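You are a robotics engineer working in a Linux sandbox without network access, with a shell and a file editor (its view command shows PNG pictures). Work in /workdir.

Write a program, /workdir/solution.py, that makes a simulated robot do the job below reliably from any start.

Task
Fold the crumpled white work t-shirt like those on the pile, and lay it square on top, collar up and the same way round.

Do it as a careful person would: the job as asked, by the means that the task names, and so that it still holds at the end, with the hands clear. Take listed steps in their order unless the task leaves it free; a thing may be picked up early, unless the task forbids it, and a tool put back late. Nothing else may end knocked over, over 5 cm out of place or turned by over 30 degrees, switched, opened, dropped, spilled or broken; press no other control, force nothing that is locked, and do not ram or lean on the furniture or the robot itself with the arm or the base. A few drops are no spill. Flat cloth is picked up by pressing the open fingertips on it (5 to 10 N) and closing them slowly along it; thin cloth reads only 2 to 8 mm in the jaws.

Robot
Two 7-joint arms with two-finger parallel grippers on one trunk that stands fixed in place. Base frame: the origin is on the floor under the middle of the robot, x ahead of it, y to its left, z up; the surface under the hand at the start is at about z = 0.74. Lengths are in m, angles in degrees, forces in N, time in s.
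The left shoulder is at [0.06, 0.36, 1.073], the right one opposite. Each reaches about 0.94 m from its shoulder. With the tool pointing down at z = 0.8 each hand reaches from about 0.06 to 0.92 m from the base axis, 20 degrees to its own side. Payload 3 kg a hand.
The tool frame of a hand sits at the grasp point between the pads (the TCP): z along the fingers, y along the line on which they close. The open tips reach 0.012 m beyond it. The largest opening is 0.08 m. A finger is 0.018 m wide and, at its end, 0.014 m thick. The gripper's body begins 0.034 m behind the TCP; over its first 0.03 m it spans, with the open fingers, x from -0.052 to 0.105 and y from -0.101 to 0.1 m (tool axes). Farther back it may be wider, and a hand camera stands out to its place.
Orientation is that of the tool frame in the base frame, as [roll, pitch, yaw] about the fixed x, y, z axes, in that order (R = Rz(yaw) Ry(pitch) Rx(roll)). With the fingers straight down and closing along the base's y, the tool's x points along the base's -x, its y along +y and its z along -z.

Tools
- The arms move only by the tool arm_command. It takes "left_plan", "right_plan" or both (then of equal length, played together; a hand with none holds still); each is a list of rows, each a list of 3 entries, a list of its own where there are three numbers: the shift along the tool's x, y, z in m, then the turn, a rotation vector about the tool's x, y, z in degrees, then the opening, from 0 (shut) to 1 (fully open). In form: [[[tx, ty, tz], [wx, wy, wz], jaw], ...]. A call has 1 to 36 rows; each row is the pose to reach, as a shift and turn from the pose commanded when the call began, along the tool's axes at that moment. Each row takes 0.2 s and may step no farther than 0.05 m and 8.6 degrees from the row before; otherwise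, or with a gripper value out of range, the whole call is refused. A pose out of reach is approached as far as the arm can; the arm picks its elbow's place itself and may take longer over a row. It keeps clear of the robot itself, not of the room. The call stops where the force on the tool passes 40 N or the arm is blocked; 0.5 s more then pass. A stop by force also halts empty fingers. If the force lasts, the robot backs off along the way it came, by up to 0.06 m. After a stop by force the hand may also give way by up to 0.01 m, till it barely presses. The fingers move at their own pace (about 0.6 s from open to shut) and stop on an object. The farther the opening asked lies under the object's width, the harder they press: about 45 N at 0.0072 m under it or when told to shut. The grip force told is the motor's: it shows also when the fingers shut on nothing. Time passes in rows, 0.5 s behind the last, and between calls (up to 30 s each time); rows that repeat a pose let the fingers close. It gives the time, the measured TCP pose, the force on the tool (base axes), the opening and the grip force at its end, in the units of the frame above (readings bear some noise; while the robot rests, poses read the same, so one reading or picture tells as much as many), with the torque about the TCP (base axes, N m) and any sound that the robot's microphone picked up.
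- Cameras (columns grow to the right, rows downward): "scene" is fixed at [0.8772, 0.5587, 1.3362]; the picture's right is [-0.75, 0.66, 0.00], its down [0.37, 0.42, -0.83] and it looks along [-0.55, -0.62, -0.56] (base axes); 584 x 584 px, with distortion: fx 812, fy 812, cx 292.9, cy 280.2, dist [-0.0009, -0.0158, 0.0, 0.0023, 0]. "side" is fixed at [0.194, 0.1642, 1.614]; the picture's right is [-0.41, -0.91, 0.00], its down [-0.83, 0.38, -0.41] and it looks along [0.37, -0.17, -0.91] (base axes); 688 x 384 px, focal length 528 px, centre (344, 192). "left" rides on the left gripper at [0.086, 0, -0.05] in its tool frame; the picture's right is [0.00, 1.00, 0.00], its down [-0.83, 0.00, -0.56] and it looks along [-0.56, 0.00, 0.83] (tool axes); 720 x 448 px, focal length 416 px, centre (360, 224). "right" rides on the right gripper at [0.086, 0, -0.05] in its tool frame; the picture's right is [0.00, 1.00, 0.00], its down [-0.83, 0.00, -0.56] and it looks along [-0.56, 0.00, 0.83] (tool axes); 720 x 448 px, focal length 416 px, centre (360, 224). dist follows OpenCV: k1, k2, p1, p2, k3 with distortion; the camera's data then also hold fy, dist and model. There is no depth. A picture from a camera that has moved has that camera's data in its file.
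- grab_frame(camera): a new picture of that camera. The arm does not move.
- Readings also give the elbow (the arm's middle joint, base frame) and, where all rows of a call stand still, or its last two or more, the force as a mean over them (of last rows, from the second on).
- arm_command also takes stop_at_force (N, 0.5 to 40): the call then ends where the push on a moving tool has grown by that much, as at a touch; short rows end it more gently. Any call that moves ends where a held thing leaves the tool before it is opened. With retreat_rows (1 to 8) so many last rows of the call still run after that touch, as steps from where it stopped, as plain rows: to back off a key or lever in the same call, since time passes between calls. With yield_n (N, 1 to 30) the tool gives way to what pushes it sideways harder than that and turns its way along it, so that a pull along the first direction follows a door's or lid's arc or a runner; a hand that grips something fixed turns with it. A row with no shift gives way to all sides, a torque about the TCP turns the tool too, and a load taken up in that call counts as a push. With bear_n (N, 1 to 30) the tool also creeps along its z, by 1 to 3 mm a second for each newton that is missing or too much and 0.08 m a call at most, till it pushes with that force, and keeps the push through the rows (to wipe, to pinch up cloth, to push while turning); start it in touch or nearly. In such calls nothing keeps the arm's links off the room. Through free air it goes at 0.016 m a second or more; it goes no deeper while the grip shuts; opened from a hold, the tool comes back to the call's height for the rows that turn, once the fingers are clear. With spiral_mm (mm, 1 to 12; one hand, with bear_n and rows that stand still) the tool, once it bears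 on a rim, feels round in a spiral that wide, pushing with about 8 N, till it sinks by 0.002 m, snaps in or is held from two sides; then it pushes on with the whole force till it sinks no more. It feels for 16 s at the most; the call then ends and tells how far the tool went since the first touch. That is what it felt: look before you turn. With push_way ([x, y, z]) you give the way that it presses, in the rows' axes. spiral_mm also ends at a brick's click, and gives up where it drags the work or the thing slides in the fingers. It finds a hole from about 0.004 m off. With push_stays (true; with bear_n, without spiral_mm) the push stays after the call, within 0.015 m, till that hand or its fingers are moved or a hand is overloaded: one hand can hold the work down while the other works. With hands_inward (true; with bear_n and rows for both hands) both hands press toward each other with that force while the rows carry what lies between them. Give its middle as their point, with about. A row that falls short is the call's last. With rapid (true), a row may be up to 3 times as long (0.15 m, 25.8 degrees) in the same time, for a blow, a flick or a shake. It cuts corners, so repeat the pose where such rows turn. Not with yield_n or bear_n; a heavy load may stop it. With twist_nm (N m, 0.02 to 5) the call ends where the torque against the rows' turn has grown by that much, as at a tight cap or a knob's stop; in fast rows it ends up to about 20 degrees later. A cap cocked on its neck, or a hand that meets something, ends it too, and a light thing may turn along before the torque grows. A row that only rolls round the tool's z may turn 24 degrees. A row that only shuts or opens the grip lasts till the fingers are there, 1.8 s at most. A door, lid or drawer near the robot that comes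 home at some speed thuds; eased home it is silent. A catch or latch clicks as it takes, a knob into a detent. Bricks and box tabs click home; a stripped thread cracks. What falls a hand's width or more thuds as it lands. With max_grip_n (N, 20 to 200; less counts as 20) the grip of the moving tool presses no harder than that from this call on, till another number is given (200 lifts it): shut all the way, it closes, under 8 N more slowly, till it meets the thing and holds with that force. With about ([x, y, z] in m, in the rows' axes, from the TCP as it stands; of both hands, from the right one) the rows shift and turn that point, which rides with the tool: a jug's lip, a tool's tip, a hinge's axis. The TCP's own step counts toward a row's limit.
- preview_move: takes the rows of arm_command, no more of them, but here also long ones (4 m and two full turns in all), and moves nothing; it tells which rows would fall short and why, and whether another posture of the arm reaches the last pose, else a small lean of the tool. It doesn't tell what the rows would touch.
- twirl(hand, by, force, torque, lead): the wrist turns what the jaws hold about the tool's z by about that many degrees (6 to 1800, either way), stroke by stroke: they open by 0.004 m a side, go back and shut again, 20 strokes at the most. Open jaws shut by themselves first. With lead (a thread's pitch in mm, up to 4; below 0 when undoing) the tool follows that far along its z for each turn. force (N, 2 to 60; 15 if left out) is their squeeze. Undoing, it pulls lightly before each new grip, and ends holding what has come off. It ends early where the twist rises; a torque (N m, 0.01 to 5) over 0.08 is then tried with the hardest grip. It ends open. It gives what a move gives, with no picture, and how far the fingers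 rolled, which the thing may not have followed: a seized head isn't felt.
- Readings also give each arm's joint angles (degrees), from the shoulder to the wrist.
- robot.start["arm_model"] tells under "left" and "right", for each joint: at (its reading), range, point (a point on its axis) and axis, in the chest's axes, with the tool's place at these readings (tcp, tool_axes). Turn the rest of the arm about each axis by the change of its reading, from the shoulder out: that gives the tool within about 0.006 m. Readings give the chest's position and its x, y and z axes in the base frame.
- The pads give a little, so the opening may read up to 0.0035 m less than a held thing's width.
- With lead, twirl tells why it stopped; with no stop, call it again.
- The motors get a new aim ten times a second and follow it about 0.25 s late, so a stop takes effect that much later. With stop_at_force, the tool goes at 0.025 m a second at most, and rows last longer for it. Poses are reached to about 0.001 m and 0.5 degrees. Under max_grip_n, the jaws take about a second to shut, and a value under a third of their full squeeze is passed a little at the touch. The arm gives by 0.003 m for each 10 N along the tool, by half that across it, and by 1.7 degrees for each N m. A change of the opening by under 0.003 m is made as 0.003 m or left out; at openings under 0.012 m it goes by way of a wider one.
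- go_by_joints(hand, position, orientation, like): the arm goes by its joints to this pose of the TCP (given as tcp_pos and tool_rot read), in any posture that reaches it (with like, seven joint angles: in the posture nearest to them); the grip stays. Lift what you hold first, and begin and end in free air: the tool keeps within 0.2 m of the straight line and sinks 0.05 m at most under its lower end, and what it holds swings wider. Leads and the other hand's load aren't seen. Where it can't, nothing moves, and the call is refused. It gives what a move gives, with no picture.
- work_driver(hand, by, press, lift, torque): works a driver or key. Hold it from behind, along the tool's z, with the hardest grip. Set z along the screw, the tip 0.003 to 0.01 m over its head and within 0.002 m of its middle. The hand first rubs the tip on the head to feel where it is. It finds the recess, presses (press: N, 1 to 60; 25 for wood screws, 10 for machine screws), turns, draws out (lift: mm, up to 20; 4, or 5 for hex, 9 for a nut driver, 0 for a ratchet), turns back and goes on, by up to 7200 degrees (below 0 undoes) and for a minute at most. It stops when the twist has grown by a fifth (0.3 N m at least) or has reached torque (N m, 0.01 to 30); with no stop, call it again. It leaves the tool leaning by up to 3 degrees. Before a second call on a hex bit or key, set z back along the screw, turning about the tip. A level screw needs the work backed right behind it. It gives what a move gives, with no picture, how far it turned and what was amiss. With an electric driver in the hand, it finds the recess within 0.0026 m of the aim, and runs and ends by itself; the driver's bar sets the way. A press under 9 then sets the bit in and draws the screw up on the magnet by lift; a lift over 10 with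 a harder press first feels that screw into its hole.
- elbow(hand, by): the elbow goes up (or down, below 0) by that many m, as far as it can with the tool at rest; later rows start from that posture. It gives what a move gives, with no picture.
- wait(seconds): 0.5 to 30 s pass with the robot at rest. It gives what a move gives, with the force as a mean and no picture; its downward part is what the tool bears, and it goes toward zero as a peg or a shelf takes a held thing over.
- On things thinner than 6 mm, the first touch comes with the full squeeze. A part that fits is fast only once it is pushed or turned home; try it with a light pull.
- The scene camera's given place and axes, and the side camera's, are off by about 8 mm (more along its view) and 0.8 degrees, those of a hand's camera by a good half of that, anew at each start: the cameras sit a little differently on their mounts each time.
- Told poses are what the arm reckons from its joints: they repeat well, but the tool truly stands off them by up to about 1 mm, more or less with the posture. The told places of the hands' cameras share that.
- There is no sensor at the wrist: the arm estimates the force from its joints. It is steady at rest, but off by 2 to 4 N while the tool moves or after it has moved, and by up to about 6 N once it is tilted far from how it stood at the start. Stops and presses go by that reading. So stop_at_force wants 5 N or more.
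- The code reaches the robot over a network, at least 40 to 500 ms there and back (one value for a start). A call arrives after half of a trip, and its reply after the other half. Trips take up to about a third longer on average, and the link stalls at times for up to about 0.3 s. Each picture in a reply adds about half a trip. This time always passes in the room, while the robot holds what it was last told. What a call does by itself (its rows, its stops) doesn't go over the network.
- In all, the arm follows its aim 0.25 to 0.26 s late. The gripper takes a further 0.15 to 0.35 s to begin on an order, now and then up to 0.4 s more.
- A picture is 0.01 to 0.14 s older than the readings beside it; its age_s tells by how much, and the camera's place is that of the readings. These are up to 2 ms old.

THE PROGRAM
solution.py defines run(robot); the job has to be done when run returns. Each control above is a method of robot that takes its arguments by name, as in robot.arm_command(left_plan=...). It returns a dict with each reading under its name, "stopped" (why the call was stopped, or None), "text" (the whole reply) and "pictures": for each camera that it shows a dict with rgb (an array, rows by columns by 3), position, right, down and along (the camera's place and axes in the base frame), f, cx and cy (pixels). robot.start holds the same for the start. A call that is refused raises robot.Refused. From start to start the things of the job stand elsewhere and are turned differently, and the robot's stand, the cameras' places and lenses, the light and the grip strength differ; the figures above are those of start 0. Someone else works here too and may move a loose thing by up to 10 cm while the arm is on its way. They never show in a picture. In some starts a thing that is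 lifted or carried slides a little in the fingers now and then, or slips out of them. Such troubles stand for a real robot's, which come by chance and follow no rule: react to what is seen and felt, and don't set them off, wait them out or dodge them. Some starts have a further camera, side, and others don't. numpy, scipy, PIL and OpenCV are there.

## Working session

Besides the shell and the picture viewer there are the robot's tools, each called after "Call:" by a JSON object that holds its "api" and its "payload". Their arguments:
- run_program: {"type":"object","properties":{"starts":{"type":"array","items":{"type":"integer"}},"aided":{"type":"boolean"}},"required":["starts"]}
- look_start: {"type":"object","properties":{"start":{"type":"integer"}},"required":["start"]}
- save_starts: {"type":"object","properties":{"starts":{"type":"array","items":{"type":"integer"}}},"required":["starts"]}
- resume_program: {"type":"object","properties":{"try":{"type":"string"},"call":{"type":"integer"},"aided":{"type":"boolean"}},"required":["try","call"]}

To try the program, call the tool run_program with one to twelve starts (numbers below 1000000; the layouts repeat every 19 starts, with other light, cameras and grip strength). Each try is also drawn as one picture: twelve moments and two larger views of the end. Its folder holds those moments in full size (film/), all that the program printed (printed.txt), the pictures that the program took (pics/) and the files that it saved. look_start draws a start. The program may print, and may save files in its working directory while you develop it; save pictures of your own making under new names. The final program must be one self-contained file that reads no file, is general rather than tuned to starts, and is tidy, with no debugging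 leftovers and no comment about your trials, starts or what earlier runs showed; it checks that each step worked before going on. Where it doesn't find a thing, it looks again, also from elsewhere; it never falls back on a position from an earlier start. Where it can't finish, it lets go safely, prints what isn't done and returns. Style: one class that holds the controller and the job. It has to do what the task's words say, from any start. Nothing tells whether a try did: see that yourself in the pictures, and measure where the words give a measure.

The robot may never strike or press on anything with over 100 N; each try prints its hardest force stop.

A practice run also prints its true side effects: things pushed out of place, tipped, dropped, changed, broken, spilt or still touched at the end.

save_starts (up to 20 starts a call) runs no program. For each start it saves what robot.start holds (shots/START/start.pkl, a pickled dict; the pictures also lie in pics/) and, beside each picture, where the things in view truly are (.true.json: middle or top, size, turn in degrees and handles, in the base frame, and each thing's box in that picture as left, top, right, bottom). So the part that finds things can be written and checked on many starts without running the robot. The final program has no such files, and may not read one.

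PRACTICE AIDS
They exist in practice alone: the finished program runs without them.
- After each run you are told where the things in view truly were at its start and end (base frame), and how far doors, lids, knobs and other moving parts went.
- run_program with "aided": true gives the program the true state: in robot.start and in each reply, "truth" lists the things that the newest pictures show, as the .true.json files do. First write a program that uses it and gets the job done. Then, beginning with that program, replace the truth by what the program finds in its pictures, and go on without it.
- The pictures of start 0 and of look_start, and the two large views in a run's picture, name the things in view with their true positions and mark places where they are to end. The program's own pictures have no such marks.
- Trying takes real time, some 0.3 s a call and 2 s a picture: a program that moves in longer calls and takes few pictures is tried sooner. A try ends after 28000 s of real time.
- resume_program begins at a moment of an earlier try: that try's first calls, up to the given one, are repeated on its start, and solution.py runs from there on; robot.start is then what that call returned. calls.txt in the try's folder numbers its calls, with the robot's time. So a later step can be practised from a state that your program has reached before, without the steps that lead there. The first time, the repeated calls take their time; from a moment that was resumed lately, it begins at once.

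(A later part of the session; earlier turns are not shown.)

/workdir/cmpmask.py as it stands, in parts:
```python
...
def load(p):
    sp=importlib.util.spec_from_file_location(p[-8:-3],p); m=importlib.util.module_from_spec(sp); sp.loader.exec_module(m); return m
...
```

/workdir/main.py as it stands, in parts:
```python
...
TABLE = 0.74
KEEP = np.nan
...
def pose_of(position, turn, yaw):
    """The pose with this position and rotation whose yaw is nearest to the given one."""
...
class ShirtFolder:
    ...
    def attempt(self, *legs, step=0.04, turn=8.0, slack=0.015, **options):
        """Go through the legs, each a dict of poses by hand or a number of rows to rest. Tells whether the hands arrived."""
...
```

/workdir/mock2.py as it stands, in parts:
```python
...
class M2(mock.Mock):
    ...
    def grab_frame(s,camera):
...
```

```bash
cd /workdir; cat lf.py; echo ------; cat ev.py; echo ------; cat mk.py; echo -----; cat devpart.py; ls; ls -d runs/* 2>/dev/null | tail -20
```

```text
import glob,pickle,cv2,numpy as np,main as M,re
from cal import pic
np.set_printoptions(precision=3,suppress=True,linewidth=200)
src=open('main.py').read(); a=src.index('def top_view'); b=src.index('def hull_of')
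exec(re.sub(r'clear_of_fingers = .*','clear_of_fingers = True',src[a:b]).replace('def top_view','def full_view'),M.__dict__)
class R: start={h+k:v for h in M.HANDS for k,v in (('_grip_width',.08),('_tcp_pos',[0,0,0]),('_tool_rot',[180,0,180]))}
def P(run,i): p=pic(run,i); p['position']=np.array(p['position']); return p
ST=np.arange(0.02,0.185,0.01); rows=[]
for run in sorted(glob.glob('runs/05[1-4]_*')):
    r=sorted(int(p.split('/')[-1][:3]) for p in glob.glob(f'{run}/pics/*_right.png') if '/000_' not in p)
    off=M.mount_offset([P(run,i) for i in r[:3]]); G=lambda i:M.remounted(P(run,i),off)
    z={i:P(run,i)['position'][2] for i in r}; loose=[i for i in r if abs(z[i]-0.899)<0.006 and abs(P(run,i)['along'][1]-0.58)<0.05]
    E=[];T=[]
    for i in loose:
        p=P(run,i); x=-0.83*np.array(p['down'])-0.56*np.array(p['along']); zz=-0.56*np.array(p['down'])+0.83*np.array(p['along']); tcp=p['position']-0.086*x+0.05*zz
        v=M.full_view(G(i),0.015); out,al=M.in_axes(M.GRID[M.shaped(v.green,cv2.MORPH_OPEN,0.008)],12,tcp[:2]); k=out>0.08
        E.append(M.sections(al[k],out[k],ST)[0]); T.append((tcp[:2]-[0.55,0])@M.unit(12))
    d=M.ShirtFolder(R); d.things([G(i) for i in r[:3]],0.005); mask=d.things([G(r[r.index(loose[-1])+1])],0.005)[0][0]; s=M.measure_strip(mask)
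    al,ac=M.in_axes(M.GRID[mask],s.heading,s.centre); rr,ll=M.sections(al,ac,al.min()+np.array([0.06,0.14,0.24,0.36,0.48,0.62]))
    rows.append((run[5:],np.array(E),np.array(T),ll-rr))
pickle.dump(rows,open('lf.pkl','wb'))
------
"""ev.py RUN: clean builds with the loose-fold picture: v/s.jpg strips, v/f.jpg finals, v/e.jpg ends"""
import sys,glob,numpy as np,cv2,tools,main as M
from cal import pic
from fin2 import view,label,warp,PILES
from ban import tilt
np.set_printoptions(precision=3,suppress=True,linewidth=200)
class R: start={h+k:v for h in M.HANDS for k,v in (('_grip_width',.08),('_tcp_pos',[0,0,0]),('_tool_rot',[180,0,180]))}
def P(run,i): p=pic(run,i); p['position']=np.array(p['position']); return p
S=[];F=[];E=[];T=[]
for run in sum([sorted(glob.glob(f'runs/{r}_*'),key=lambda r:int(r.split('start')[1])) for r in sys.argv[1:]],[]):
  try:
    ids=lambda c:sorted(int(p.split('/')[-1][:3]) for p in glob.glob(f'{run}/pics/*_{c}.png') if '/000_' not in p)
    r,l=ids('right'),ids('left'); off=M.mount_offset([P(run,i) for i in r[:3]]); G=lambda i:M.remounted(P(run,i),off)
    d=M.ShirtFolder(R); d.things([G(i) for i in r[:3]],0.005)
    z={i:P(run,i)['position'][2] for i in r}; loose=[i for i in r if abs(z[i]-0.899)<0.006 and abs(P(run,i)['along'][1]-0.58)<0.05]; lfs=[]
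    for i in loose:
        p=P(run,i); x=-0.83*np.array(p['down'])-0.56*np.array(p['along']); zz=-0.56*np.array(p['down'])+0.83*np.array(p['along'])
        d.aim['right'][:3]=p['position']-0.086*x+0.05*zz; d.picture=lambda:G(i); lfs.append(d.loose_fold())
    lf=lfs[-1]; p=G(r[r.index(loose[-1])+1])
    mask=d.things([p],0.005,without=d.pile)[0][0]; s=M.measure_strip(mask); b=M.box_of(mask)
    al,ac=M.in_axes(M.GRID[mask],s.heading,s.centre); rr,ll=M.sections(al,ac,al.min()+np.array([0.06,0.14,0.24,0.36,0.48,0.62]))
    u=M.unit(s.heading); v=np.array([u[1],-u[0]]); res=0.0018
    a,bb=np.meshgrid(np.arange(-0.41,0.37,res),np.arange(0.18,-0.18,-res),indexing='ij'); im=warp(p,s.centre+a[...,None]*u+bb[...,None]*v,0.748)
    for k in(-0.13,0.13): cv2.line(im,(int((0.18+k)/res),0),(int((0.18+k)/res),999),(0,255,255),1)
    label(im,run,''); S.append(im)
    high=[i for i in r if z[i]>1.15]; before=[i for i in high if i<l[-1]][-1]; after=[i for i in high if i>l[-1]]
    d.look_at=lambda *a,**k:G(before); d.find_pile([G(before)]); q=G(after[0])
    blob=[b for b,_ in d.things([q],0.05) if (b&M.box_mask(d.pile,-0.08)).any()][0]; a,c=M.in_axes(M.GRID[blob],d.pile.heading,d.pile.centre)
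    im=view(run,after[0],off,(d.pile.centre,d.pile.heading),0.0012); label(im,run,''); F.append(im)
    t=tilt(q,blob,0.055,d.pile.heading)[0]
    print(run[-3:],'loose',np.array(lfs),'head %.1f L %.3f'%(s.heading,b.length),ll-rr,'| along %.3f %.3f across %.3f %.3f size %.3f x %.3f tilt %.1f'%(a.min(),a.max(),c.min(),c.max(),np.ptp(a),np.ptp(c),t))
    T.append([lf,*(ll-rr),a.min(),a.max(),c.min(),c.max(),np.ptp(a),np.ptp(c),t])
    im=view(run,r[-1],off,(PILES[int(run.split('start')[1])%19],1),0.0012); label(im,run,''); E.append(im)
  except Exception as e: import traceback; print(run,traceback.format_exc()[:300])
print('mean',np.nanmean(T,0)); print('sd  ',np.nanstd(T,0))
for n,ims,k in(('s',S,6),('f',F,4),('e',E,4)): cv2.imwrite(f'v/{n}.jpg',tools.tile(ims,k),[1,88])
------
import sys,pickle,os,numpy as np
exec(open('variants.py').read())
K={tuple(float(x) for x in np.round(pickle.load(open(f'shots/{s}/start.pkl','rb'))['pictures']['scene']['position'],3)):s for s in VARIANTS if not isinstance(VARIANTS[s],list) and os.path.exists(f'shots/{s}/start.pkl')}
open('solution.py','w').write(''.join(open(f).read() for f in ['main.py','devpart.py']+sys.argv[1:]+['variants.py'])+f'KEYS = {K}\n')
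print(list(VARIANTS))
-----


# ---- dev ----
import sys, time, traceback, pickle
def note(*a):
    with open("log.txt", "a") as f: print(*a, file=f)
CENTRES = np.array([[0.578, 0.126], [0.666, 0.024], [0.604, 0.107], [0.567, -0.074], [0.546, -0.019], [0.554, 0.088], [0.545, 0.146], [0.649, 0.069], [0.659, 0.081], [0.695, 0.155], [0.537, 0.046], [0.535, 0.09], [0.514, 0.0], [0.577, 0.044], [0.606, 0.049], [0.571, 0.104], [0.532, 0.087], [0.567, 0.066], [0.508, 0.079]])
PILES = np.array([[0.469, -0.394], [0.569, -0.494], [0.519, -0.444], [0.469, -0.594], [0.469, -0.544], [0.469, -0.444], [0.419, -0.394], [0.569, -0.444], [0.569, -0.444], [0.569, -0.394], [0.419, -0.494], [0.419, -0.444], [0.419, -0.544], [0.469, -0.494], [0.519, -0.494], [0.469, -0.444], [0.419, -0.444], [0.469, -0.494], [0.419, -0.444]])
class Dev(ShirtFolder):
    def caller(self):
        f = sys._getframe(2); names = []
        while f and len(names) < 2:
            if f.f_code.co_name not in ("hurry", "move", "carry", "attempt", "picture", "<listcomp>") and f.f_code.co_name not in names: names.append(f.f_code.co_name)
            f = f.f_back
        return "<".join(names)
    def attempt(self, *legs, **o):
        ok = super().attempt(*legs, **o); s = self.state
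        note(f"[{s['time']:.1f}] {self.caller()} {'' if ok or 'stop_at_force' in o else 'FAIL'} {(s['stopped'] or '')[:70]}",
             *[f"| {h[0]} {s[h+'_tcp_pos']} F={s[h+'_wrist_force']} w={s[h+'_grip_width']} g={s[h+'_grasp_force']} q={np.round(s[h+'_joint angles']).astype(int).tolist()}" for h in HANDS])
        if any(k in s["text"].lower() for k in ("slid", "slip", "sound", "thud")): note("   TEXT", [l for l in s["text"].split("\n") if not l.startswith(("left", "right", "chest", "time"))])
        return ok
    def picture(self, camera="right"):
        p = super().picture(camera); self.shots = getattr(self, "shots", [])
        self.shots.append((self.caller(), camera, np.round(self.state["time"], 1))); note("   pic", len(self.shots), self.shots[-1])
        if self.pile is not None: note("   AT", self.pile.centre.round(4).tolist(), round(float(self.pile.heading), 1))
        return p
    def has_moved(self, *a):
        m = super().has_moved(*a)
        if m: note("MOVED")
        return m
    def find_pile(self, *a):
        super().find_pile(*a); p = self.pile; note("PILE", p.centre.round(4).tolist(), round(float(p.heading), 1), round(float(p.length), 3), round(float(p.width), 3))
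    def survey(self):
        cloth = super().survey()
        m = GRID[cloth].mean(0)
        n = int(np.argmin(np.linalg.norm(CENTRES - (m - [-0.03, 0.002]), axis=1) + np.linalg.norm(PILES - self.pile.centre, axis=1)))
        n = KEYS.get(tuple(np.round(self.robot.start["pictures"]["scene"]["position"], 3)), n)
        V = VARIANTS.get(n, {})
        if isinstance(V, list): V = V[int(round(abs(self.robot.start['pictures']['scene']['position'][2]) * 1e4)) % len(V)]
        self.__dict__.update(V)
        note("VARIANT", n, V); note("OFFSET", self.offset.round(5).tolist()); note("SHIRT", m.round(3), measure_crumpled(cloth).heading, round(cloth.sum() * CELL ** 2, 3))
        return cloth
    def lay_in_z(self):
        c = super().lay_in_z(); b = box_of(c)
        if is_strip(c):
            s = measure_strip(c); note("STRIP", s.centre.round(4).tolist(), round(s.heading, 1), round(s.width, 3), round(b.length, 3), round(b.width, 3), round(b.fill, 2))
        return c
    def outline_of_pile(self):
        a, c = super().outline_of_pile(); note("OUTLINE", np.round([a.min(), a.max(), c.min(), c.max(), self.pile.length / 2, self.pile.width / 2], 3)); return a, c
def run(robot):
    try: Dev(robot).do_job()
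    except Exception: note(traceback.format_exc()[-400:]); print(traceback.format_exc()[-120:])
__pycache__
ban.pkl
ban.py
base.py
cal.py
cal2.py
cal3.py
cal4.py
cal5.py
cal6.py
cmpmask.py
corr.py
corr2.py
dbg54.py
dbg541.py
dev
devpart.py
dry.py
ev.py
exp.py
exp007.py
exp008.py
exp009.py
exp012.py
exp014.py
exp016.py
exp017.py
exp019.py
exp021.py
exp023.py
exp028.py
exp051.py
fc.py
fin.py
fin2.py
fr.py
free.py
gap.py
gp.py
gp2.py
gs.py
ids.py
kin.py
lay.py
lf.pkl
lf.py
lm.py
log.txt
main.py
mk.py
mock.py
mock2.py
mockx.py
pics
pole.py
res.py
rp.py
rs.py
runs
sc.py
sh.py
share.py
shots
solution.py
spn.py
st.py
start0
tools.py
tper.py
tr.py
v
variants.py
vis.py
vo.py
vp.py
z1.txt
z2.txt
z3.txt
z4.txt
zf.py
zr.py
zs.py
zv.py
zz.py
runs/053_start633
runs/053_start635
runs/053_start636
runs/053_start637
runs/053_start639
runs/053_start641
runs/053_start643
runs/053_start644
runs/054_start646
runs/054_start647
runs/054_start650
runs/054_start651
runs/054_start653
runs/054_start654
runs/054_start656
runs/054_start657
runs/054_start659
runs/054_start661
runs/054_start662
runs/054_start664
```

```bash
cd /workdir; sed -n 300,435p main.py
```

```text
        aim = self.aim[hand]
        aim[:3] = self.state[hand + "_tcp_pos"]
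        measured = Rot.from_euler("xyz", self.state[hand + "_tool_rot"], degrees=True)
        if np.degrees((measured.inv() * rotation(aim)).magnitude()) > 1.5:
            aim[3:6] = pose_of(aim[:3], measured, aim[3])[3:6]

    def attempt(self, *legs, step=0.04, turn=8.0, slack=0.015, **options):
        """Go through the legs, each a dict of poses by hand or a number of rows to rest. Tells whether the hands arrived."""
        hands = [hand for hand in HANDS if any(isinstance(leg, dict) and hand in leg for leg in legs)]
        rows = [np.array([self.aim[hand] for hand in hands])]
        for leg in legs:
            start = rows[-1]
            if isinstance(leg, int):
                rows += [start] * leg
                continue
            change = np.nan_to_num(np.array([leg.get(hand, jaw_at(KEEP)) for hand in hands]) - start)
            need = np.maximum(np.linalg.norm(change[:, :3], axis=1) / step,
                              (abs(change[:, 3]) + np.linalg.norm(change[:, 4:6], axis=1)) / turn)
            count = max(1, int(np.ceil(need.max() - 1e-6)))
            rows += [start + change * k / count for k in range(1, count + 1)]
        for first in range(1, len(rows), 36):
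            part = np.array(rows[first:first + 36])
            plans = {}
            for k, hand in enumerate(hands):
                back = rotation(self.aim[hand]).inv()
                plans[hand + "_plan"] = [[back.apply(row[:3] - self.aim[hand][:3]).tolist(),
                                          (back * rotation(row)).as_rotvec(degrees=True).tolist(),
                                          float(np.clip(row[6], 0, 1))] for row in part[:, k]]
            self.state = self.robot.arm_command(**plans, **options)
            for k, hand in enumerate(hands):
                self.aim[hand] = part[-1, k].copy()
                self.read_pose(hand)
            missed = max(np.linalg.norm(self.aim[hand][:3] - part[-1, k, :3]) for k, hand in enumerate(hands))
            if self.state["stopped"] or (missed > slack and "bear_n" not in options):
                return False
        return True

    def move(self, *legs, **options):
        if not self.attempt(*legs, **options):
            raise RuntimeError(self.state["stopped"] or "an arm fell short of its pose")

    def hurry(self, *legs):
        self.move(*legs, step=0.12, turn=24, rapid=True)

    def carry(self, *legs, **options):
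        self.move(*legs, slack=0.05, **options)
        if not self.holding():
            raise RuntimeError("the shirt slipped out of the fingers")

    def raised(self, height, hands=HANDS):
        return {hand: np.r_[self.aim[hand][:2], self.aim[hand][2] + height, [KEEP] * 4] for hand in hands}

    def holding(self, hands=HANDS):
        return all(0.0012 < self.state[hand + "_grip_width"] < 0.016 for hand in hands)

    def pinch(self, poses, cloth):
        """Press the open fingertips on the cloth, shut them and lift a little. Tells whether they hold it."""
        def above(height):
            return {hand: pose + [0, 0, height, 0, 0, 0, 0] for hand, pose in poses.items()}

        self.hurry(above(0.13))
        if self.has_moved(cloth, poses) or not self.attempt(above(0.06), poses, step=0.035):
            return False
        shutting = [{hand: jaw_at(part * pose[6]) for hand, pose in poses.items()} for part in (1, 0.75, 0.5, 0.25, 0)]
        if not self.attempt(4, *shutting, 1, bear_n=self.PINCH_FORCE) or not self.holding(poses):
            self.attempt(shutting[-1], 2, bear_n=self.PINCH_FORCE)
        return self.holding(poses) and self.attempt(self.raised(0.04, poses)) and self.holding(poses)

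    def let_go(self, hands=HANDS, ahead=0.0):
        """Open the fingers and lift them off, at last also moving them ahead."""
        clear = {hand: pose + [ahead, 0, 0, 0, 0, 0, 0] for hand, pose in self.raised(0.09, hands).items()}
        opened = {hand: jaw_at(max(0.4, self.aim[hand][6])) for hand in hands}
        self.attempt(opened, self.raised(0.03, hands), clear, step=0.03)

    def withdraw(self):
        """Set down whatever is held, and take the left arm aside in the posture that it began with."""
        shut = [hand for hand in HANDS if self.aim[hand][6] == 0]
        if shut:
            drop = max(0, min(self.aim[hand][2] for hand in shut) - TABLE - 0.12)
            self.attempt(self.raised(-drop, shut), step=0.03)
            self.let_go(shut)
        self.attempt(self.raised(max(0, TABLE + 0.3 - min(self.aim[hand][2] for hand in HANDS))))
        self.attempt({"left": ASIDE})
        with suppress(self.robot.Refused):
            self.state = self.robot.go_by_joints(hand="left", position=ASIDE[:3].tolist(),
                                                 orientation=rotation(ASIDE).as_euler("xyz", degrees=True).tolist(),
                                                 like=list(self.robot.start["left_joint angles"]))
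            self.read_pose("left")

    # Looking

    def picture(self, camera="right"):
        picture = self.robot.grab_frame(camera=camera)["pictures"][camera]
        return remounted(picture, self.offset * (camera == "right"))

    def look_at(self, xy, from_beyond=False):
        """A picture of this place with the right hand's camera, from the near side or from beyond it."""
        if from_beyond:
            place, height, yaw, turned = within("right", xy + [0.06, -0.04], 0.69), 0.42, 180, -1
            xy = xy + [0.05, 0]
        else:
            place, height, yaw, turned = within("right", xy - [0.05, 0], 0.5), 0.6, 0, 1
        ahead = xy - place + [0.06 * turned, 0]
        lean = np.degrees(np.arctan(ahead / (height + 0.07))) * [1, 0.7] - [31 * turned, 0]
        self.hurry({"right": pose_at("right", place, height, yaw, 1, lean), "left": ASIDE})
        return self.picture()

    def things(self, pictures, height, without=None):
        """What lies on the table in these pictures, largest first, each with whether it is wholly in view."""
        views = [top_view(picture, height) for picture in pictures]
        green = np.any([view.green for view in views], axis=0)
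        seen = np.any([view.seen for view in views], axis=0)
        for patch in blobs_of(shaped(green, cv2.MORPH_OPEN, 0.01), 0.01):
            self.table |= patch
        cloth = shaped(hull_of(self.table), cv2.MORPH_ERODE, 0.01) & seen & ~green
        if without is not None:
            cloth &= ~box_mask(without, 0.015)
        bulk = shaped(shaped(cloth, cv2.MORPH_OPEN, 0.03), cv2.MORPH_DILATE, 0.036)
        return [(blob, (shaped(blob, cv2.MORPH_DILATE, 0.01) & ~seen).sum() < 30)
                for blob in blobs_of(shaped(cloth, cv2.MORPH_OPEN, 0.006) & bulk, 0.02)]

    def has_moved(self, mask, cameras):
        """Whether the table shows where this cloth was."""
        core = shaped(mask, cv2.MORPH_ERODE, 0.03)
        around = shaped(mask, cv2.MORPH_DILATE, 0.12) & ~shaped(mask, cv2.MORPH_DILATE, 0.03) & self.table
        for camera in cameras:
            view = top_view(self.picture(camera), 0.005)
            inside, outside = view.greenness[core & view.seen], view.greenness[around & view.seen]
            if min(inside.size, outside.size) > 200:
                cut = 0.35 * np.percentile(inside, 30) + 0.65 * np.percentile(outside, 70)
                if shaped(core & view.seen & (view.greenness > cut), cv2.MORPH_OPEN, 0.008).sum() * CELL ** 2 > 0.0008:
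                    return True
        return False

    def survey(self):
        """Look over the table, learn from the pictures how the camera sits, and find the pile and the shirt."""
```

```bash
cd /workdir; for s in 661 664 662; do echo == $s; ls runs/054_start$s; cut -c1-220 runs/054_start$s/calls.txt | sed -n 15,60p; cat runs/054_start$s/printed.txt; done
```

```text
== 661
calls.txt
film
film.png
pics
printed.txt
solution.py
15 35.7 s arm_command
16 39.4 s arm_command
17 44.7 s arm_command
18 44.9 s grab_frame
19 47.4 s arm_command
20 49.9 s arm_command
21 50.1 s grab_frame
22 52.4 s arm_command
23 54.9 s arm_command
24 55.0 s grab_frame
25 57.4 s arm_command
26 59.6 s arm_command
27 61.8 s arm_command
28 61.9 s grab_frame
29 64.4 s arm_command
30 64.6 s grab_frame
31 67.0 s arm_command
32 68.5 s arm_command
33 70.0 s arm_command
34 72.7 s arm_command
35 75.2 s arm_command
36 75.4 s grab_frame
37 78.0 s arm_command
38 79.5 s arm_command
39 82.5 s arm_command
40 84.4 s arm_command
41 86.2 s arm_command
42 86.4 s grab_frame
43 89.4 s arm_command
44 89.6 s grab_frame
45 90.0 s grab_frame
46 91.9 s arm_command
47 96.7 s arm_command
48 98.3 s arm_command
49 101.4 s arm_command
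50 109.3 s arm_command
51 110.4 s arm_command
52 115.5 s arm_command
53 117.8 s arm_command
54 119.9 s arm_command
55 122.5 s arm_command
56 122.7 s grab_frame
57 125.9 s arm_command
58 127.3 s arm_command
59 129.7 s arm_command
60 131.5 s arm_command
Done: laying the shirt neatly on the pile.
Done: leaving the pile in its place.
== 664
calls.txt
film
film.png
pics
printed.txt
solution.py
15 31.7 s arm_command
16 35.4 s arm_command
17 40.7 s arm_command
18 40.9 s grab_frame
19 43.5 s arm_command
20 46.2 s arm_command
21 46.3 s grab_frame
22 48.6 s arm_command
23 51.6 s arm_command
24 54.2 s arm_command
25 54.4 s grab_frame
26 56.9 s arm_command
27 57.1 s grab_frame
28 59.4 s arm_command
29 61.2 s arm_command
30 64.3 s arm_command
31 67.2 s arm_command
32 70.2 s go_by_joints
33 72.4 s arm_command
34 72.6 s grab_frame
35 75.5 s arm_command
36 75.6 s grab_frame
37 78.8 s arm_command
38 78.9 s grab_frame
39 81.3 s arm_command
40 82.8 s arm_command
41 84.6 s arm_command
42 86.5 s arm_command
43 88.1 s arm_command
44 88.3 s grab_frame
45 91.4 s arm_command
46 91.6 s grab_frame
47 92.0 s grab_frame
48 93.9 s arm_command
49 103.0 s arm_command
50 104.6 s arm_command
51 107.6 s arm_command
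52 115.5 s arm_command
53 116.8 s arm_command
54 121.8 s arm_command
55 123.9 s arm_command
56 125.5 s arm_command
57 128.4 s arm_command
58 128.6 s grab_frame
59 130.9 s arm_command
60 132.4 s arm_command
Looking again: stopped in row 4 (right hand): the force on the tool passed its limit at 40 N (the readings are from after the stop); the commanded pose is now the measured one.
Done: laying the shirt neatly on the pile.
Done: leaving the pile in its place.
== 662
calls.txt
film
film.png
pics
printed.txt
solution.py
15 35.3 s arm_command
16 39.0 s arm_command
17 44.4 s arm_command
18 44.6 s grab_frame
19 47.1 s arm_command
20 49.9 s arm_command
21 50.2 s grab_frame
22 52.5 s arm_command
23 54.9 s arm_command
24 55.1 s grab_frame
25 57.4 s arm_command
26 59.7 s arm_command
27 61.6 s arm_command
28 61.8 s grab_frame
29 63.8 s arm_command
30 64.0 s grab_frame
31 66.6 s arm_command
32 68.1 s arm_command
33 70.2 s arm_command
34 72.9 s arm_command
35 75.4 s arm_command
36 75.6 s grab_frame
37 78.8 s arm_command
38 79.1 s grab_frame
39 79.5 s grab_frame
40 81.6 s arm_command
41 90.7 s arm_command
42 92.4 s arm_command
43 96.0 s arm_command
44 98.8 s arm_command
45 100.7 s arm_command
46 102.1 s arm_command
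47 106.2 s arm_command
48 108.5 s go_by_joints
49 110.1 s arm_command
50 110.3 s grab_frame
51 113.2 s arm_command
52 113.4 s grab_frame
53 114.8 s arm_command
54 115.7 s arm_command
55 116.6 s go_by_joints
56 119.5 s arm_command
57 119.7 s grab_frame
58 122.7 s arm_command
59 122.9 s grab_frame
60 124.3 s arm_command
Looking again: stopped in row 12 (left hand): the arm was blocked (arm near the other arm); the commanded pose is now the measured one.
Looking again: the shirt lies too bunched to find its shoulder and hem.
Not done: laying the shirt neatly on the pile (the shirt lies too bunched to find its shoulder and hem).
Done: leaving the pile in its place.
```

```bash
cd /workdir; cat > exp055.py <<'E'

def show(tag, s):
    print(tag, s['time'], s['right_tcp_pos'], s['right_tool_rot'], 'F', s['right_wrist_force'], 'M', s['right_moment'], 'q', s['right_joint angles'], 'el', s['right_elbow'], (s['stopped'] or '')[:60])
def run(robot):
    d = ShirtFolder.__new__(ShirtFolder); d.robot = robot; d.state = robot.start; d.offset = np.zeros(6)
    s = d.state; show('start', s)
    turn = Rot.from_euler('xyz', s['right_tool_rot'], degrees=True)
    d.aim = {'right': pose_of(np.array(s['right_tcp_pos']), turn, -90)}; d.aim['right'][6] = 1
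    print(d.aim)
    if d.aim['right'][2] > 0.8:
        for h in (0.06, 0.045, 0.035, 0.028, 0.022, 0.019, 0.016, 0.014):
            ok = d.attempt({'right': np.r_[d.aim['right'][:2], TABLE + h, [KEEP] * 4]}, 2, step=0.01); show(h, d.state)
            if not ok or np.linalg.norm(d.state['right_wrist_force']) > 20: break
    else:
        for k in range(8):
            ok = d.attempt({'right': np.r_[d.aim['right'][:2] + [0, 0.008], TABLE + 0.016, [KEEP] * 4]}, 2, step=0.01); show(k, d.state)
            if not ok or np.linalg.norm(d.state['right_wrist_force']) > 20: break
    robot.grab_frame(camera='right'); robot.grab_frame(camera='scene')
E
cat main.py exp055.py > solution.py
```

```text
(no output)
```

Call:
{"api": "resume_program", "payload": {"try": "054_start664", "call": 28}}

```text
start 664: the program ran to its end; ended at 72 s after 10 calls; force stops 0; side effects: none; picture: runs/055_start664/film.png
truly, at the start (base frame, m): white work t-shirt middle [0.508, 0.079, 0.752], its own corners (two of the hem, then the upper outer ends) [[0.273, 0.315, 0.742], [0.252, -0.109, 0.742], [0.612, -0.238, 0.757], [0.657, 0.327, 0.741]], the middle of its top edge [0.66, 0.058, 0.746], 55% lying open; folded white t-shirt middle [0.419, -0.444, 0.769], turned -89.0 degrees; folded white t-shirt middle [0.436, -0.439, 0.749], turned -91.0 degrees
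truly, at the end (base frame, m): white work t-shirt middle [0.58, 0.141, 0.747], its own corners (two of the hem, then the upper outer ends) [[0.557, 0.514, 0.742], [0.483, 0.468, 0.741], [0.685, -0.05, 0.745], [0.561, 0.005, 0.741]], the middle of its top edge [0.648, -0.148, 0.742], 51% lying open; folded white t-shirt middle [0.419, -0.444, 0.769], turned -89.0 degrees; folded white t-shirt middle [0.436, -0.439, 0.749], turned -91.0 degrees
start 59.4 [0.4259, -0.6234, 0.8414] [179.7, -14.3, 90.5] F [2.9, -1.1, -1.0] M [0.01, 0.38, 0.26] q [-11.0, 14.4, -26.1, 139.4, 28.5, 39.9, 28.6] el [0.201, -0.425, 1.3611] 
{'right': array([  0.4259    ,  -0.6234    ,   0.8414    , -89.53763295,
         0.17833747,  14.30196907,   1.        ])}
0.06 62.2 [0.4259, -0.625, 0.7981] [179.7, -14.1, 90.6] F [1.9, 0.5, -0.7] M [-0.04, 0.28, 0.16] q [-13.3, 21.4, -22.7, 138.0, 35.2, 35.7, 23.1] el [0.234, -0.4342, 1.3388] 
0.045 63.6 [0.4253, -0.6258, 0.7854] [179.7, -14.1, 90.6] F [0.4, 1.0, -1.2] M [-0.12, 0.14, 0.14] q [-14.2, 23.4, -21.6, 137.4, 37.0, 34.6, 21.5] el [0.243, -0.4369, 1.3321] 
0.035 65.1 [0.4252, -0.6253, 0.7746] [179.7, -14.1, 90.6] F [2.4, -1.0, -0.3] M [0.04, 0.23, 0.31] q [-14.9, 25.2, -20.5, 136.8, 38.6, 33.7, 20.2] el [0.2501, -0.4408, 1.3261] 
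0.028 66.4 [0.4252, -0.6252, 0.7685] [179.7, -14.1, 90.6] F [1.8, -0.1, -0.2] M [-0.09, 0.36, 0.22] q [-15.3, 26.1, -19.9, 136.5, 39.4, 33.2, 19.5] el [0.2541, -0.442, 1.3231] 
0.022 67.6 [0.4253, -0.6252, 0.7616] [179.7, -14.1, 90.6] F [1.8, -2.2, -0.2] M [0.25, 0.22, -0.03] q [-15.8, 27.3, -19.3, 136.1, 40.4, 32.6, 18.8] el [0.2578, -0.4441, 1.3178] 
0.019 68.9 [0.4255, -0.6251, 0.7591] [179.7, -14.1, 90.6] F [1.8, -0.2, -0.6] M [0.03, 0.26, 0.05] q [-14.3, 28.0, -20.6, 135.8, 41.9, 33.0, 17.7] el [0.2631, -0.4419, 1.3159] 
0.016 70.1 [0.4254, -0.6252, 0.7557] [179.7, -14.1, 90.6] F [2.3, -0.1, -0.8] M [0.06, 0.24, 0.11] q [-14.5, 28.5, -20.2, 135.5, 42.4, 32.7, 17.3] el [0.2651, -0.4431, 1.3138] 
0.014 71.4 [0.4255, -0.6252, 0.7549] [179.8, -14.1, 90.5] F [2.2, -0.7, 0.1] M [0.04, 0.32, 0.1] q [-14.5, 28.7, -20.2, 135.5, 42.4, 32.7, 17.4] el [0.2651, -0.443, 1.313]
```

Call:
{"api": "resume_program", "payload": {"try": "054_start661", "call": 31}}

```text
start 661: the program ran to its end; ended at 80 s after 10 calls; force stops 0; side effects: none; picture: runs/056_start661/film.png
truly, at the start (base frame, m): white work t-shirt middle [0.571, 0.104, 0.752], its own corners (two of the hem, then the upper outer ends) [[0.292, 0.285, 0.742], [0.361, -0.134, 0.742], [0.74, -0.182, 0.757], [0.663, 0.379, 0.741]], the middle of its top edge [0.724, 0.116, 0.746], 55% lying open; folded white t-shirt middle [0.469, -0.444, 0.769], turned -89.0 degrees; folded white t-shirt middle [0.486, -0.439, 0.749], turned -91.0 degrees
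truly, at the end (base frame, m): white work t-shirt middle [0.595, 0.139, 0.748], its own corners (two of the hem, then the upper outer ends) [[0.501, 0.471, 0.749], [0.503, 0.458, 0.751], [0.725, -0.025, 0.752], [0.578, -0.009, 0.741]], the middle of its top edge [0.67, -0.134, 0.742], 48% lying open; folded white t-shirt middle [0.469, -0.444, 0.769], turned -89.0 degrees; folded white t-shirt middle [0.486, -0.439, 0.749], turned -91.0 degrees
start 67.0 [0.473, -0.6279, 0.8421] [179.8, -14.1, 90.6] F [-1.1, -2.9, -0.6] M [0.15, -0.27, 0.05] q [-19.5, 18.3, -15.4, 131.9, 25.2, 41.5, 34.2] el [0.217, -0.4388, 1.3479] 
{'right': array([ 4.73000000e-01, -6.27900000e-01,  8.42100000e-01, -8.94247341e+01,
        5.43704186e-02,  1.41012848e+01,  1.00000000e+00])}
0.06 69.9 [0.4732, -0.6286, 0.7983] [179.9, -14.0, 90.6] F [-1.8, -1.3, -2.1] M [0.01, -0.33, 0.03] q [-20.9, 24.4, -13.3, 130.8, 29.3, 37.0, 30.6] el [0.2439, -0.45, 1.3269] 
0.045 71.4 [0.4733, -0.6294, 0.7846] [179.8, -14.0, 90.6] F [-2.5, -1.7, -1.2] M [0.08, -0.4, 0.09] q [-21.4, 26.4, -12.6, 130.2, 30.5, 35.7, 29.5] el [0.2521, -0.455, 1.32] 
0.035 72.7 [0.4732, -0.629, 0.7752] [179.8, -14.0, 90.6] F [-2.7, -2.7, -0.9] M [0.25, -0.52, 0.01] q [-21.8, 27.8, -12.0, 129.8, 31.4, 34.8, 28.8] el [0.2569, -0.4571, 1.315] 
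0.028 74.0 [0.4729, -0.6289, 0.7679] [179.9, -14.0, 90.6] F [-2.8, -2.4, -1.1] M [0.09, -0.24, -0.01] q [-22.1, 28.9, -11.6, 129.5, 32.0, 34.1, 28.2] el [0.2609, -0.459, 1.3109] 
0.022 75.2 [0.4731, -0.6288, 0.7628] [179.9, -14.0, 90.6] F [-2.1, -2.0, -2.2] M [0.05, -0.35, 0.09] q [-22.3, 29.7, -11.2, 129.2, 32.5, 33.6, 27.8] el [0.2639, -0.4611, 1.3071] 
0.019 76.5 [0.4732, -0.6287, 0.7585] [179.9, -14.0, 90.6] F [-2.8, -1.7, -2.8] M [0.15, -0.44, 0.15] q [-22.5, 30.3, -11.0, 129.0, 32.8, 33.3, 27.5] el [0.2663, -0.4619, 1.3052] 
0.016 77.8 [0.4732, -0.6285, 0.7561] [179.9, -14.0, 90.6] F [-2.0, -1.5, -2.2] M [0.13, -0.43, 0.04] q [-22.6, 30.7, -10.8, 128.9, 33.0, 33.0, 27.3] el [0.267, -0.4631, 1.3039] 
0.014 79.1 [0.4733, -0.6286, 0.7541] [179.9, -14.0, 90.6] F [-2.1, -2.0, -1.8] M [0.22, -0.33, 0.11] q [-22.7, 30.9, -10.7, 128.8, 33.1, 32.9, 27.2] el [0.268, -0.464, 1.3021]
```

```bash
cd /workdir; cat > exp055.py <<'E'

def show(tag, s):
    print(tag, s['time'], s['right_tcp_pos'], s['right_tool_rot'], 'F', s['right_wrist_force'], 'M', s['right_moment'], 'q', s['right_joint angles'], (s['stopped'] or '')[:60], [l for l in s["text"].split("\n") if not l.startswith(("left", "right", "chest", "time"))][:3])
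def run(robot):
    d = ShirtFolder.__new__(ShirtFolder); d.robot = robot; d.state = robot.start; d.offset = np.zeros(6)
    s = d.state; show('start', s)
    turn = Rot.from_euler('xyz', s['right_tool_rot'], degrees=True)
    d.aim = {'right': pose_of(np.array(s['right_tcp_pos']), turn, -90)}; d.aim['right'][6] = 1
    xy = d.aim['right'][:2] + [0, -0.001]
    def f(t, h): return {'right': np.r_[xy + [0, t], TABLE + h, -89.45, -0.13, 14, 1]}
    ok = d.attempt(f(0, 0.016), step=0.025); show('down', d.state)
    if ok:
        d.attempt(f(0.09, 0.016), 1, step=0.015); show('push', d.state)
    robot.grab_frame(camera='right')
E
cat main.py exp055.py > solution.py
```

```text
(no output)
```

Call:
{"api": "resume_program", "payload": {"try": "054_start661", "call": 31}}

```text
start 661: the program ran to its end; ended at 72 s after 3 calls; force stops 0; side effects: shirt pile was pushed out of place; picture: runs/057_start661/film.png
truly, at the start (base frame, m): white work t-shirt middle [0.571, 0.104, 0.752], its own corners (two of the hem, then the upper outer ends) [[0.292, 0.285, 0.742], [0.361, -0.134, 0.742], [0.74, -0.182, 0.757], [0.663, 0.379, 0.741]], the middle of its top edge [0.724, 0.116, 0.746], 55% lying open; folded white t-shirt middle [0.469, -0.444, 0.769], turned -89.0 degrees; folded white t-shirt middle [0.486, -0.439, 0.749], turned -91.0 degrees
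truly, at the end (base frame, m): white work t-shirt middle [0.595, 0.139, 0.748], its own corners (two of the hem, then the upper outer ends) [[0.501, 0.471, 0.749], [0.503, 0.458, 0.751], [0.725, -0.025, 0.752], [0.578, -0.009, 0.741]], the middle of its top edge [0.67, -0.134, 0.742], 48% lying open; folded white t-shirt middle [0.466, -0.388, 0.769], turned -87.0 degrees; folded white t-shirt middle [0.481, -0.384, 0.749], turned -89.0 degrees
start 67.0 [0.473, -0.6279, 0.8421] [179.8, -14.1, 90.6] F [-1.1, -2.9, -0.6] M [0.15, -0.27, 0.05] q [-19.5, 18.3, -15.4, 131.9, 25.2, 41.5, 34.2]  []
down 68.7 [0.473, -0.629, 0.7544] [-179.6, -13.9, 90.5] F [-2.5, -1.2, -0.4] M [0.13, -0.41, 0.0] q [-22.3, 31.0, -11.2, 128.6, 32.5, 33.3, 27.9]  []
push 71.8 [0.4733, -0.5398, 0.7548] [-179.7, -13.9, 90.5] F [-2.4, -1.5, -0.7] M [-0.01, -0.43, 0.04] q [-16.4, 26.5, -6.8, 137.6, 36.9, 26.8, 32.2]  []
```

Call:
{"api": "resume_program", "payload": {"try": "054_start664", "call": 28}}

```text
start 664: the program ran to its end; ended at 64 s after 3 calls; force stops 0; side effects: shirt pile was pushed out of place; picture: runs/058_start664/film.png
truly, at the start (base frame, m): white work t-shirt middle [0.508, 0.079, 0.752], its own corners (two of the hem, then the upper outer ends) [[0.273, 0.315, 0.742], [0.252, -0.109, 0.742], [0.612, -0.238, 0.757], [0.657, 0.327, 0.741]], the middle of its top edge [0.66, 0.058, 0.746], 55% lying open; folded white t-shirt middle [0.419, -0.444, 0.769], turned -89.0 degrees; folded white t-shirt middle [0.436, -0.439, 0.749], turned -91.0 degrees
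truly, at the end (base frame, m): white work t-shirt middle [0.58, 0.141, 0.747], its own corners (two of the hem, then the upper outer ends) [[0.557, 0.514, 0.742], [0.483, 0.468, 0.741], [0.685, -0.05, 0.745], [0.561, 0.005, 0.741]], the middle of its top edge [0.648, -0.148, 0.742], 51% lying open; folded white t-shirt middle [0.416, -0.384, 0.769], turned -87.0 degrees; folded white t-shirt middle [0.431, -0.38, 0.749], turned -89.0 degrees
start 59.4 [0.4259, -0.6234, 0.8414] [179.7, -14.3, 90.5] F [2.9, -1.1, -1.0] M [0.01, 0.38, 0.26] q [-11.0, 14.4, -26.1, 139.4, 28.5, 39.9, 28.6]  []
down 60.9 [0.4261, -0.6252, 0.7547] [180.0, -13.7, 90.6] F [1.1, 0.9, 2.1] M [0.07, 0.07, 0.14] q [-14.5, 28.7, -20.1, 135.4, 41.8, 32.3, 18.0]  []
push 63.9 [0.4249, -0.5359, 0.7551] [-179.9, -13.7, 90.5] F [1.6, -0.1, -1.0] M [0.06, 0.24, 0.11] q [-8.4, 23.6, -15.0, 144.6, 47.0, 25.7, 22.1]  []
```

```bash
cd /workdir; cp main.py solution.py; python3 - <<'E'
import pickle,numpy as np
np.set_printoptions(precision=3,suppress=True,linewidth=220)
rows=pickle.load(open('lf.pkl','rb')); ST=np.arange(0.02,0.185,0.01)
k=(ST>0.055)&(ST<0.155)
X=[];Y=[]
for n,E,T,W in rows:
    r=np.nanmedian(E[:,k],1)
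    print(n, 'read',r,'tcp',T,'W',W)
    X.append(r[-1]);Y.append(W)
X=np.array(X);Y=np.array(Y)
for j in range(6): 
    ok=np.isfinite(Y[:,j]); print(j,np.polyfit(X[ok],Y[ok,j],1),np.mean(Y[ok,j]-X[ok]),np.std(Y[ok,j]-X[ok]),np.std(Y[ok,j]))
E
```

```text
051_start589 read [0.111] tcp [0.131] W [0.251 0.254 0.252 0.257 0.253 0.27 ]
051_start590 read [0.125] tcp [0.147] W [0.238 0.245 0.248 0.245 0.258 0.274]
051_start591 read [0.115] tcp [0.137] W [0.224 0.231 0.233 0.236 0.247 0.266]
051_start592 read [0.115] tcp [0.13] W [0.249 0.249 0.249 0.254 0.26  0.27 ]
051_start595 read [0.125] tcp [0.127] W [0.247 0.25  0.25  0.254 0.255 0.264]
051_start597 read [0.112] tcp [0.147] W [0.237 0.238 0.237 0.239 0.245 0.254]
051_start598 read [0.117] tcp [0.15] W [0.226 0.228 0.229 0.23  0.237 0.248]
051_start599 read [0.11] tcp [0.125] W [0.223 0.231 0.229 0.234 0.237 0.278]
051_start601 read [0.134] tcp [0.126] W [0.266 0.271 0.266 0.275 0.275 0.26 ]
051_start603 read [0.13] tcp [0.139] W [0.259 0.26  0.261 0.263 0.261 0.258]
051_start605 read [0.125] tcp [0.123] W [0.23  0.235 0.244 0.246 0.254 0.262]
051_start607 read [0.125] tcp [0.125] W [0.243 0.248 0.242 0.242 0.246 0.26 ]
052_start608 read [0.113] tcp [0.129] W [0.247 0.251 0.25  0.259 0.27  0.281]
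052_start609 read [0.138] tcp [0.148] W [0.24  0.244 0.25  0.256 0.258 0.268]
052_start611 read [0.114] tcp [0.131] W [0.252 0.251 0.25  0.249 0.252 0.26 ]
052_start612 read [0.126] tcp [0.131] W [0.247 0.255 0.259 0.257 0.265 0.268]
052_start613 read [0.115] tcp [0.128] W [0.225 0.232 0.24  0.249 0.256 0.271]
052_start615 read [0.13] tcp [0.147] W [0.246 0.248 0.253 0.255 0.265 0.276]
052_start617 read [0.119] tcp [0.148] W [0.23  0.234 0.238 0.248 0.262 0.277]
052_start619 read [0.123] tcp [0.126] W [0.246 0.252 0.252 0.251 0.257 0.25 ]
052_start621 read [0.12] tcp [0.131] W [0.26  0.27  0.274 0.28  0.284 0.282]
052_start623 read [0.127] tcp [0.132] W [0.25  0.259 0.262 0.259 0.27  0.266]
052_start625 read [0.107] tcp [0.13] W [0.217 0.211 0.209 0.205 0.209 0.209]
052_start626 read [0.108] tcp [0.125] W [0.24  0.244 0.246 0.253 0.266 0.284]
053_start627 read [0.118 0.134] tcp [0.129 0.102] W [0.258 0.258 0.256 0.258 0.26  0.26 ]
053_start629 read [0.122 0.147] tcp [0.137 0.102] W [0.254 0.264 0.268 0.266 0.259 0.255]
053_start630 read [0.113 0.147] tcp [0.131 0.083] W [0.268 0.273 0.268 0.269 0.27  0.28 ]
053_start632 read [0.122 0.146] tcp [0.131 0.097] W [0.247 0.253 0.259 0.259 0.273 0.281]
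053_start633 read [0.12  0.133 0.147] tcp [0.129 0.109 0.093] W [0.251 0.264 0.268 0.267 0.272 0.264]
053_start635 read [0.127 0.138] tcp [0.148 0.126] W [0.264 0.26  0.266 0.27  0.278 0.269]
053_start636 read [0.141 0.111 0.136] tcp [0.15  0.176 0.148] W [0.258 0.275 0.281 0.279 0.271 0.258]
053_start637 read [0.137] tcp [0.126] W [0.255 0.25  0.246 0.242 0.249 0.261]
053_start639 read [0.113 0.155 0.133] tcp [0.123 0.076 0.101] W [0.264 0.272 0.273 0.272 0.274 0.26 ]
053_start641 read [0.117] tcp [0.14] W [0.242 0.249 0.251 0.254 0.253 0.253]
053_start643 read [0.122 0.146 0.133] tcp [0.125 0.098 0.114] W [0.264 0.27  0.269 0.264 0.263 0.258]
053_start644 read [0.121 0.136 0.143] tcp [0.129 0.11  0.096] W [0.258 0.261 0.26  0.257 0.265 0.274]
054_start646 read [0.129 0.133] tcp [0.119 0.114] W [0.26  0.26  0.255 0.258 0.256 0.262]
054_start647 read [0.128 0.141] tcp [0.138 0.121] W [0.261 0.272 0.275 0.275 0.267 0.23 ]
054_start650 read [0.143 0.123] tcp [0.118 0.171] W [0.239 0.242 0.245 0.243 0.234 0.221]
054_start651 read [0.123 0.14 ] tcp [0.117 0.09 ] W [0.258 0.26  0.262 0.262 0.257 0.248]
054_start653 read [0.124 0.145 0.126] tcp [0.135 0.114 0.135] W [0.257 0.265 0.262 0.266 0.275 0.279]
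054_start654 read [0.131 0.142 0.132] tcp [0.139 0.127 0.14 ] W [0.261 0.261 0.259 0.26  0.258 0.26 ]
054_start656 read [0.137 0.133] tcp [0.11  0.115] W [0.249 0.259 0.257 0.257 0.265 0.266]
054_start657 read [0.129 0.135] tcp [0.113 0.098] W [0.253 0.258 0.26  0.262 0.264 0.26 ]
054_start659 read [0.133 0.118 0.118] tcp [0.116 0.163 0.149] W [0.223 0.228 0.238 0.24  0.238 0.233]
054_start661 read [0.154 0.127 0.143] tcp [0.116 0.151 0.131] W [0.257 0.27  0.267 0.262 0.257 0.234]
054_start662 read [0.138 0.118 0.116] tcp [0.111 0.159 0.165] W [0.245 0.249 0.252 0.24  0.234 0.231]
054_start664 read [0.134 0.134] tcp [0.112 0.111] W [0.257 0.271 0.271 0.269 0.271 0.274]
0 [0.753 0.152] 0.12033199533301638 0.010173264350270321 0.01295100283085085
1 [0.864 0.143] 0.12540110927101777 0.010475226642760767 0.01421978679494697
2 [0.869 0.143] 0.12654727967022109 0.009950123608609406 0.01388626585290823
3 [0.756 0.159] 0.12768383488320276 0.011179332010019234 0.013788321965073364
4 [0.632 0.178] 0.13099967644502636 0.012355138874772548 0.01364230953781944
5 [0.092 0.249] 0.13359105880705416 0.01913199416320961 0.016201375015773713
```

```bash
cd /workdir; python3 ev.py 054 2>&1 | cut -c1-230; cat fin2.py
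```

```text
646 loose [0.129 0.132] head 101.6 L 0.698 [0.26  0.26  0.255 0.258 0.256 0.262] | along -0.192 0.180 across -0.160 0.139 size 0.373 x 0.299 tilt -2.2
647 loose [0.122 0.137] head 100.4 L 0.694 [0.261 0.272 0.275 0.275 0.267 0.23 ] | along -0.182 0.189 across -0.140 0.148 size 0.371 x 0.288 tilt 6.0
650 loose [0.171 0.13 ] head 103.5 L 0.697 [0.239 0.242 0.245 0.243 0.234 0.221] | along -0.195 0.183 across -0.143 0.138 size 0.378 x 0.281 tilt 1.8
651 loose [0.119 0.134] head 100.2 L 0.700 [0.258 0.26  0.262 0.262 0.257 0.248] | along -0.188 0.184 across -0.150 0.142 size 0.371 x 0.292 tilt 2.5
653 loose [0.122 0.143 0.124] head 102.1 L 0.696 [0.257 0.265 0.262 0.266 0.275 0.279] | along -0.192 0.186 across -0.148 0.148 size 0.377 x 0.295 tilt 3.5
654 loose [0.125 0.138 0.129] head 102.1 L 0.704 [0.261 0.261 0.259 0.26  0.258 0.26 ] | along -0.184 0.185 across -0.158 0.141 size 0.369 x 0.299 tilt 0.2
656 loose [0.136 0.131] head 102.6 L 0.687 [0.249 0.259 0.257 0.257 0.265 0.266] | along -0.197 0.185 across -0.151 0.150 size 0.381 x 0.301 tilt 0.2
657 loose [0.123 0.128] head 100.2 L 0.693 [0.253 0.258 0.26  0.262 0.264 0.26 ] | along -0.194 0.177 across -0.159 0.137 size 0.371 x 0.296 tilt -4.2
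659 loose [0.155 0.127 0.131] head 102.5 L 0.697 [0.223 0.228 0.238 0.24  0.238 0.233] | along -0.190 0.187 across -0.147 0.137 size 0.377 x 0.284 tilt -2.2
661 loose [0.151 0.124 0.14 ] head 103.5 L 0.681 [0.257 0.27  0.267 0.262 0.257 0.234] | along -0.198 0.184 across -0.149 0.148 size 0.382 x 0.297 tilt 2.3
662 loose [0.156 0.19  0.189] head 101.9 L 0.683 [0.245 0.249 0.252 0.24  0.234 0.231] | along -0.100 0.169 across -0.028 0.161 size 0.269 x 0.189 tilt 15.0
664 loose [0.132 0.132] head 100.8 L 0.684 [0.257 0.271 0.271 0.269 0.271 0.274] | along -0.188 0.179 across -0.152 0.143 size 0.367 x 0.295 tilt -4.8
mean [ 0.137  0.251  0.258  0.259  0.258  0.256  0.25  -0.183  0.182 -0.14   0.144  0.366  0.285  1.5  ]
sd   [0.016 0.011 0.012 0.01  0.011 0.013 0.019 0.026 0.005 0.034 0.007 0.029 0.029 5.095]
import sys,glob,re,numpy as np,cv2,tools
from fin import *
def shots(run):
    m,V,S,L=info(run); A=[]; 
    lines=L.split('\n')
    for k,l in enumerate(lines):
        if l.startswith('   pic'):
            a=re.match(r'   AT (\[.*?\]) (\S+)',lines[k+1]); A.append((np.array(eval(a[1])),float(a[2])) if a else None)
    return m,V,[(t,c,i,a) for (t,c,i),a in zip(S,A)],L
def view(run,i,m,at,res=0.00115):
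    p=remount(pic(run,i),m); c,h=at; u=np.array([np.cos(np.radians(h)),np.sin(np.radians(h))]); v=np.array([-u[1],u[0]])
    a,b=np.meshgrid(np.arange(0.235,-0.225,-res),np.arange(0.19,-0.19,-res),indexing='ij'); im=warp(p,c+a[...,None]*u+b[...,None]*v,0.79)
    cv2.rectangle(im,(int((0.19-0.14)/res),int((0.235-0.183)/res)),(int((0.19+0.14)/res),int((0.235+0.183)/res)),(0,255,255),1); return im
if __name__=='__main__':
    rn,tag,ks=sys.argv[1:4]; ims=[]
    for run in [f'runs/{rn}_start{s}' for s in sys.argv[4:]] or sorted(glob.glob(f'runs/{rn}_*'),key=lambda r:int(r.split('start')[1])):
        m,V,S,L=shots(run); S=[s for s in S if re.search(tag,s[0]) and s[1]=='right']
        for k in eval(f'[{ks}]'):
            if -len(S)<=k<len(S): im=view(run,S[k][2],m,S[k][3],float(__import__('os').environ.get('RES',0.00115))); label(im,run,V); ims.append(im)
    cv2.imwrite('v/o.jpg',tools.tile(ims,int(__import__('os').environ.get('COLS',4))),[1,88])
```

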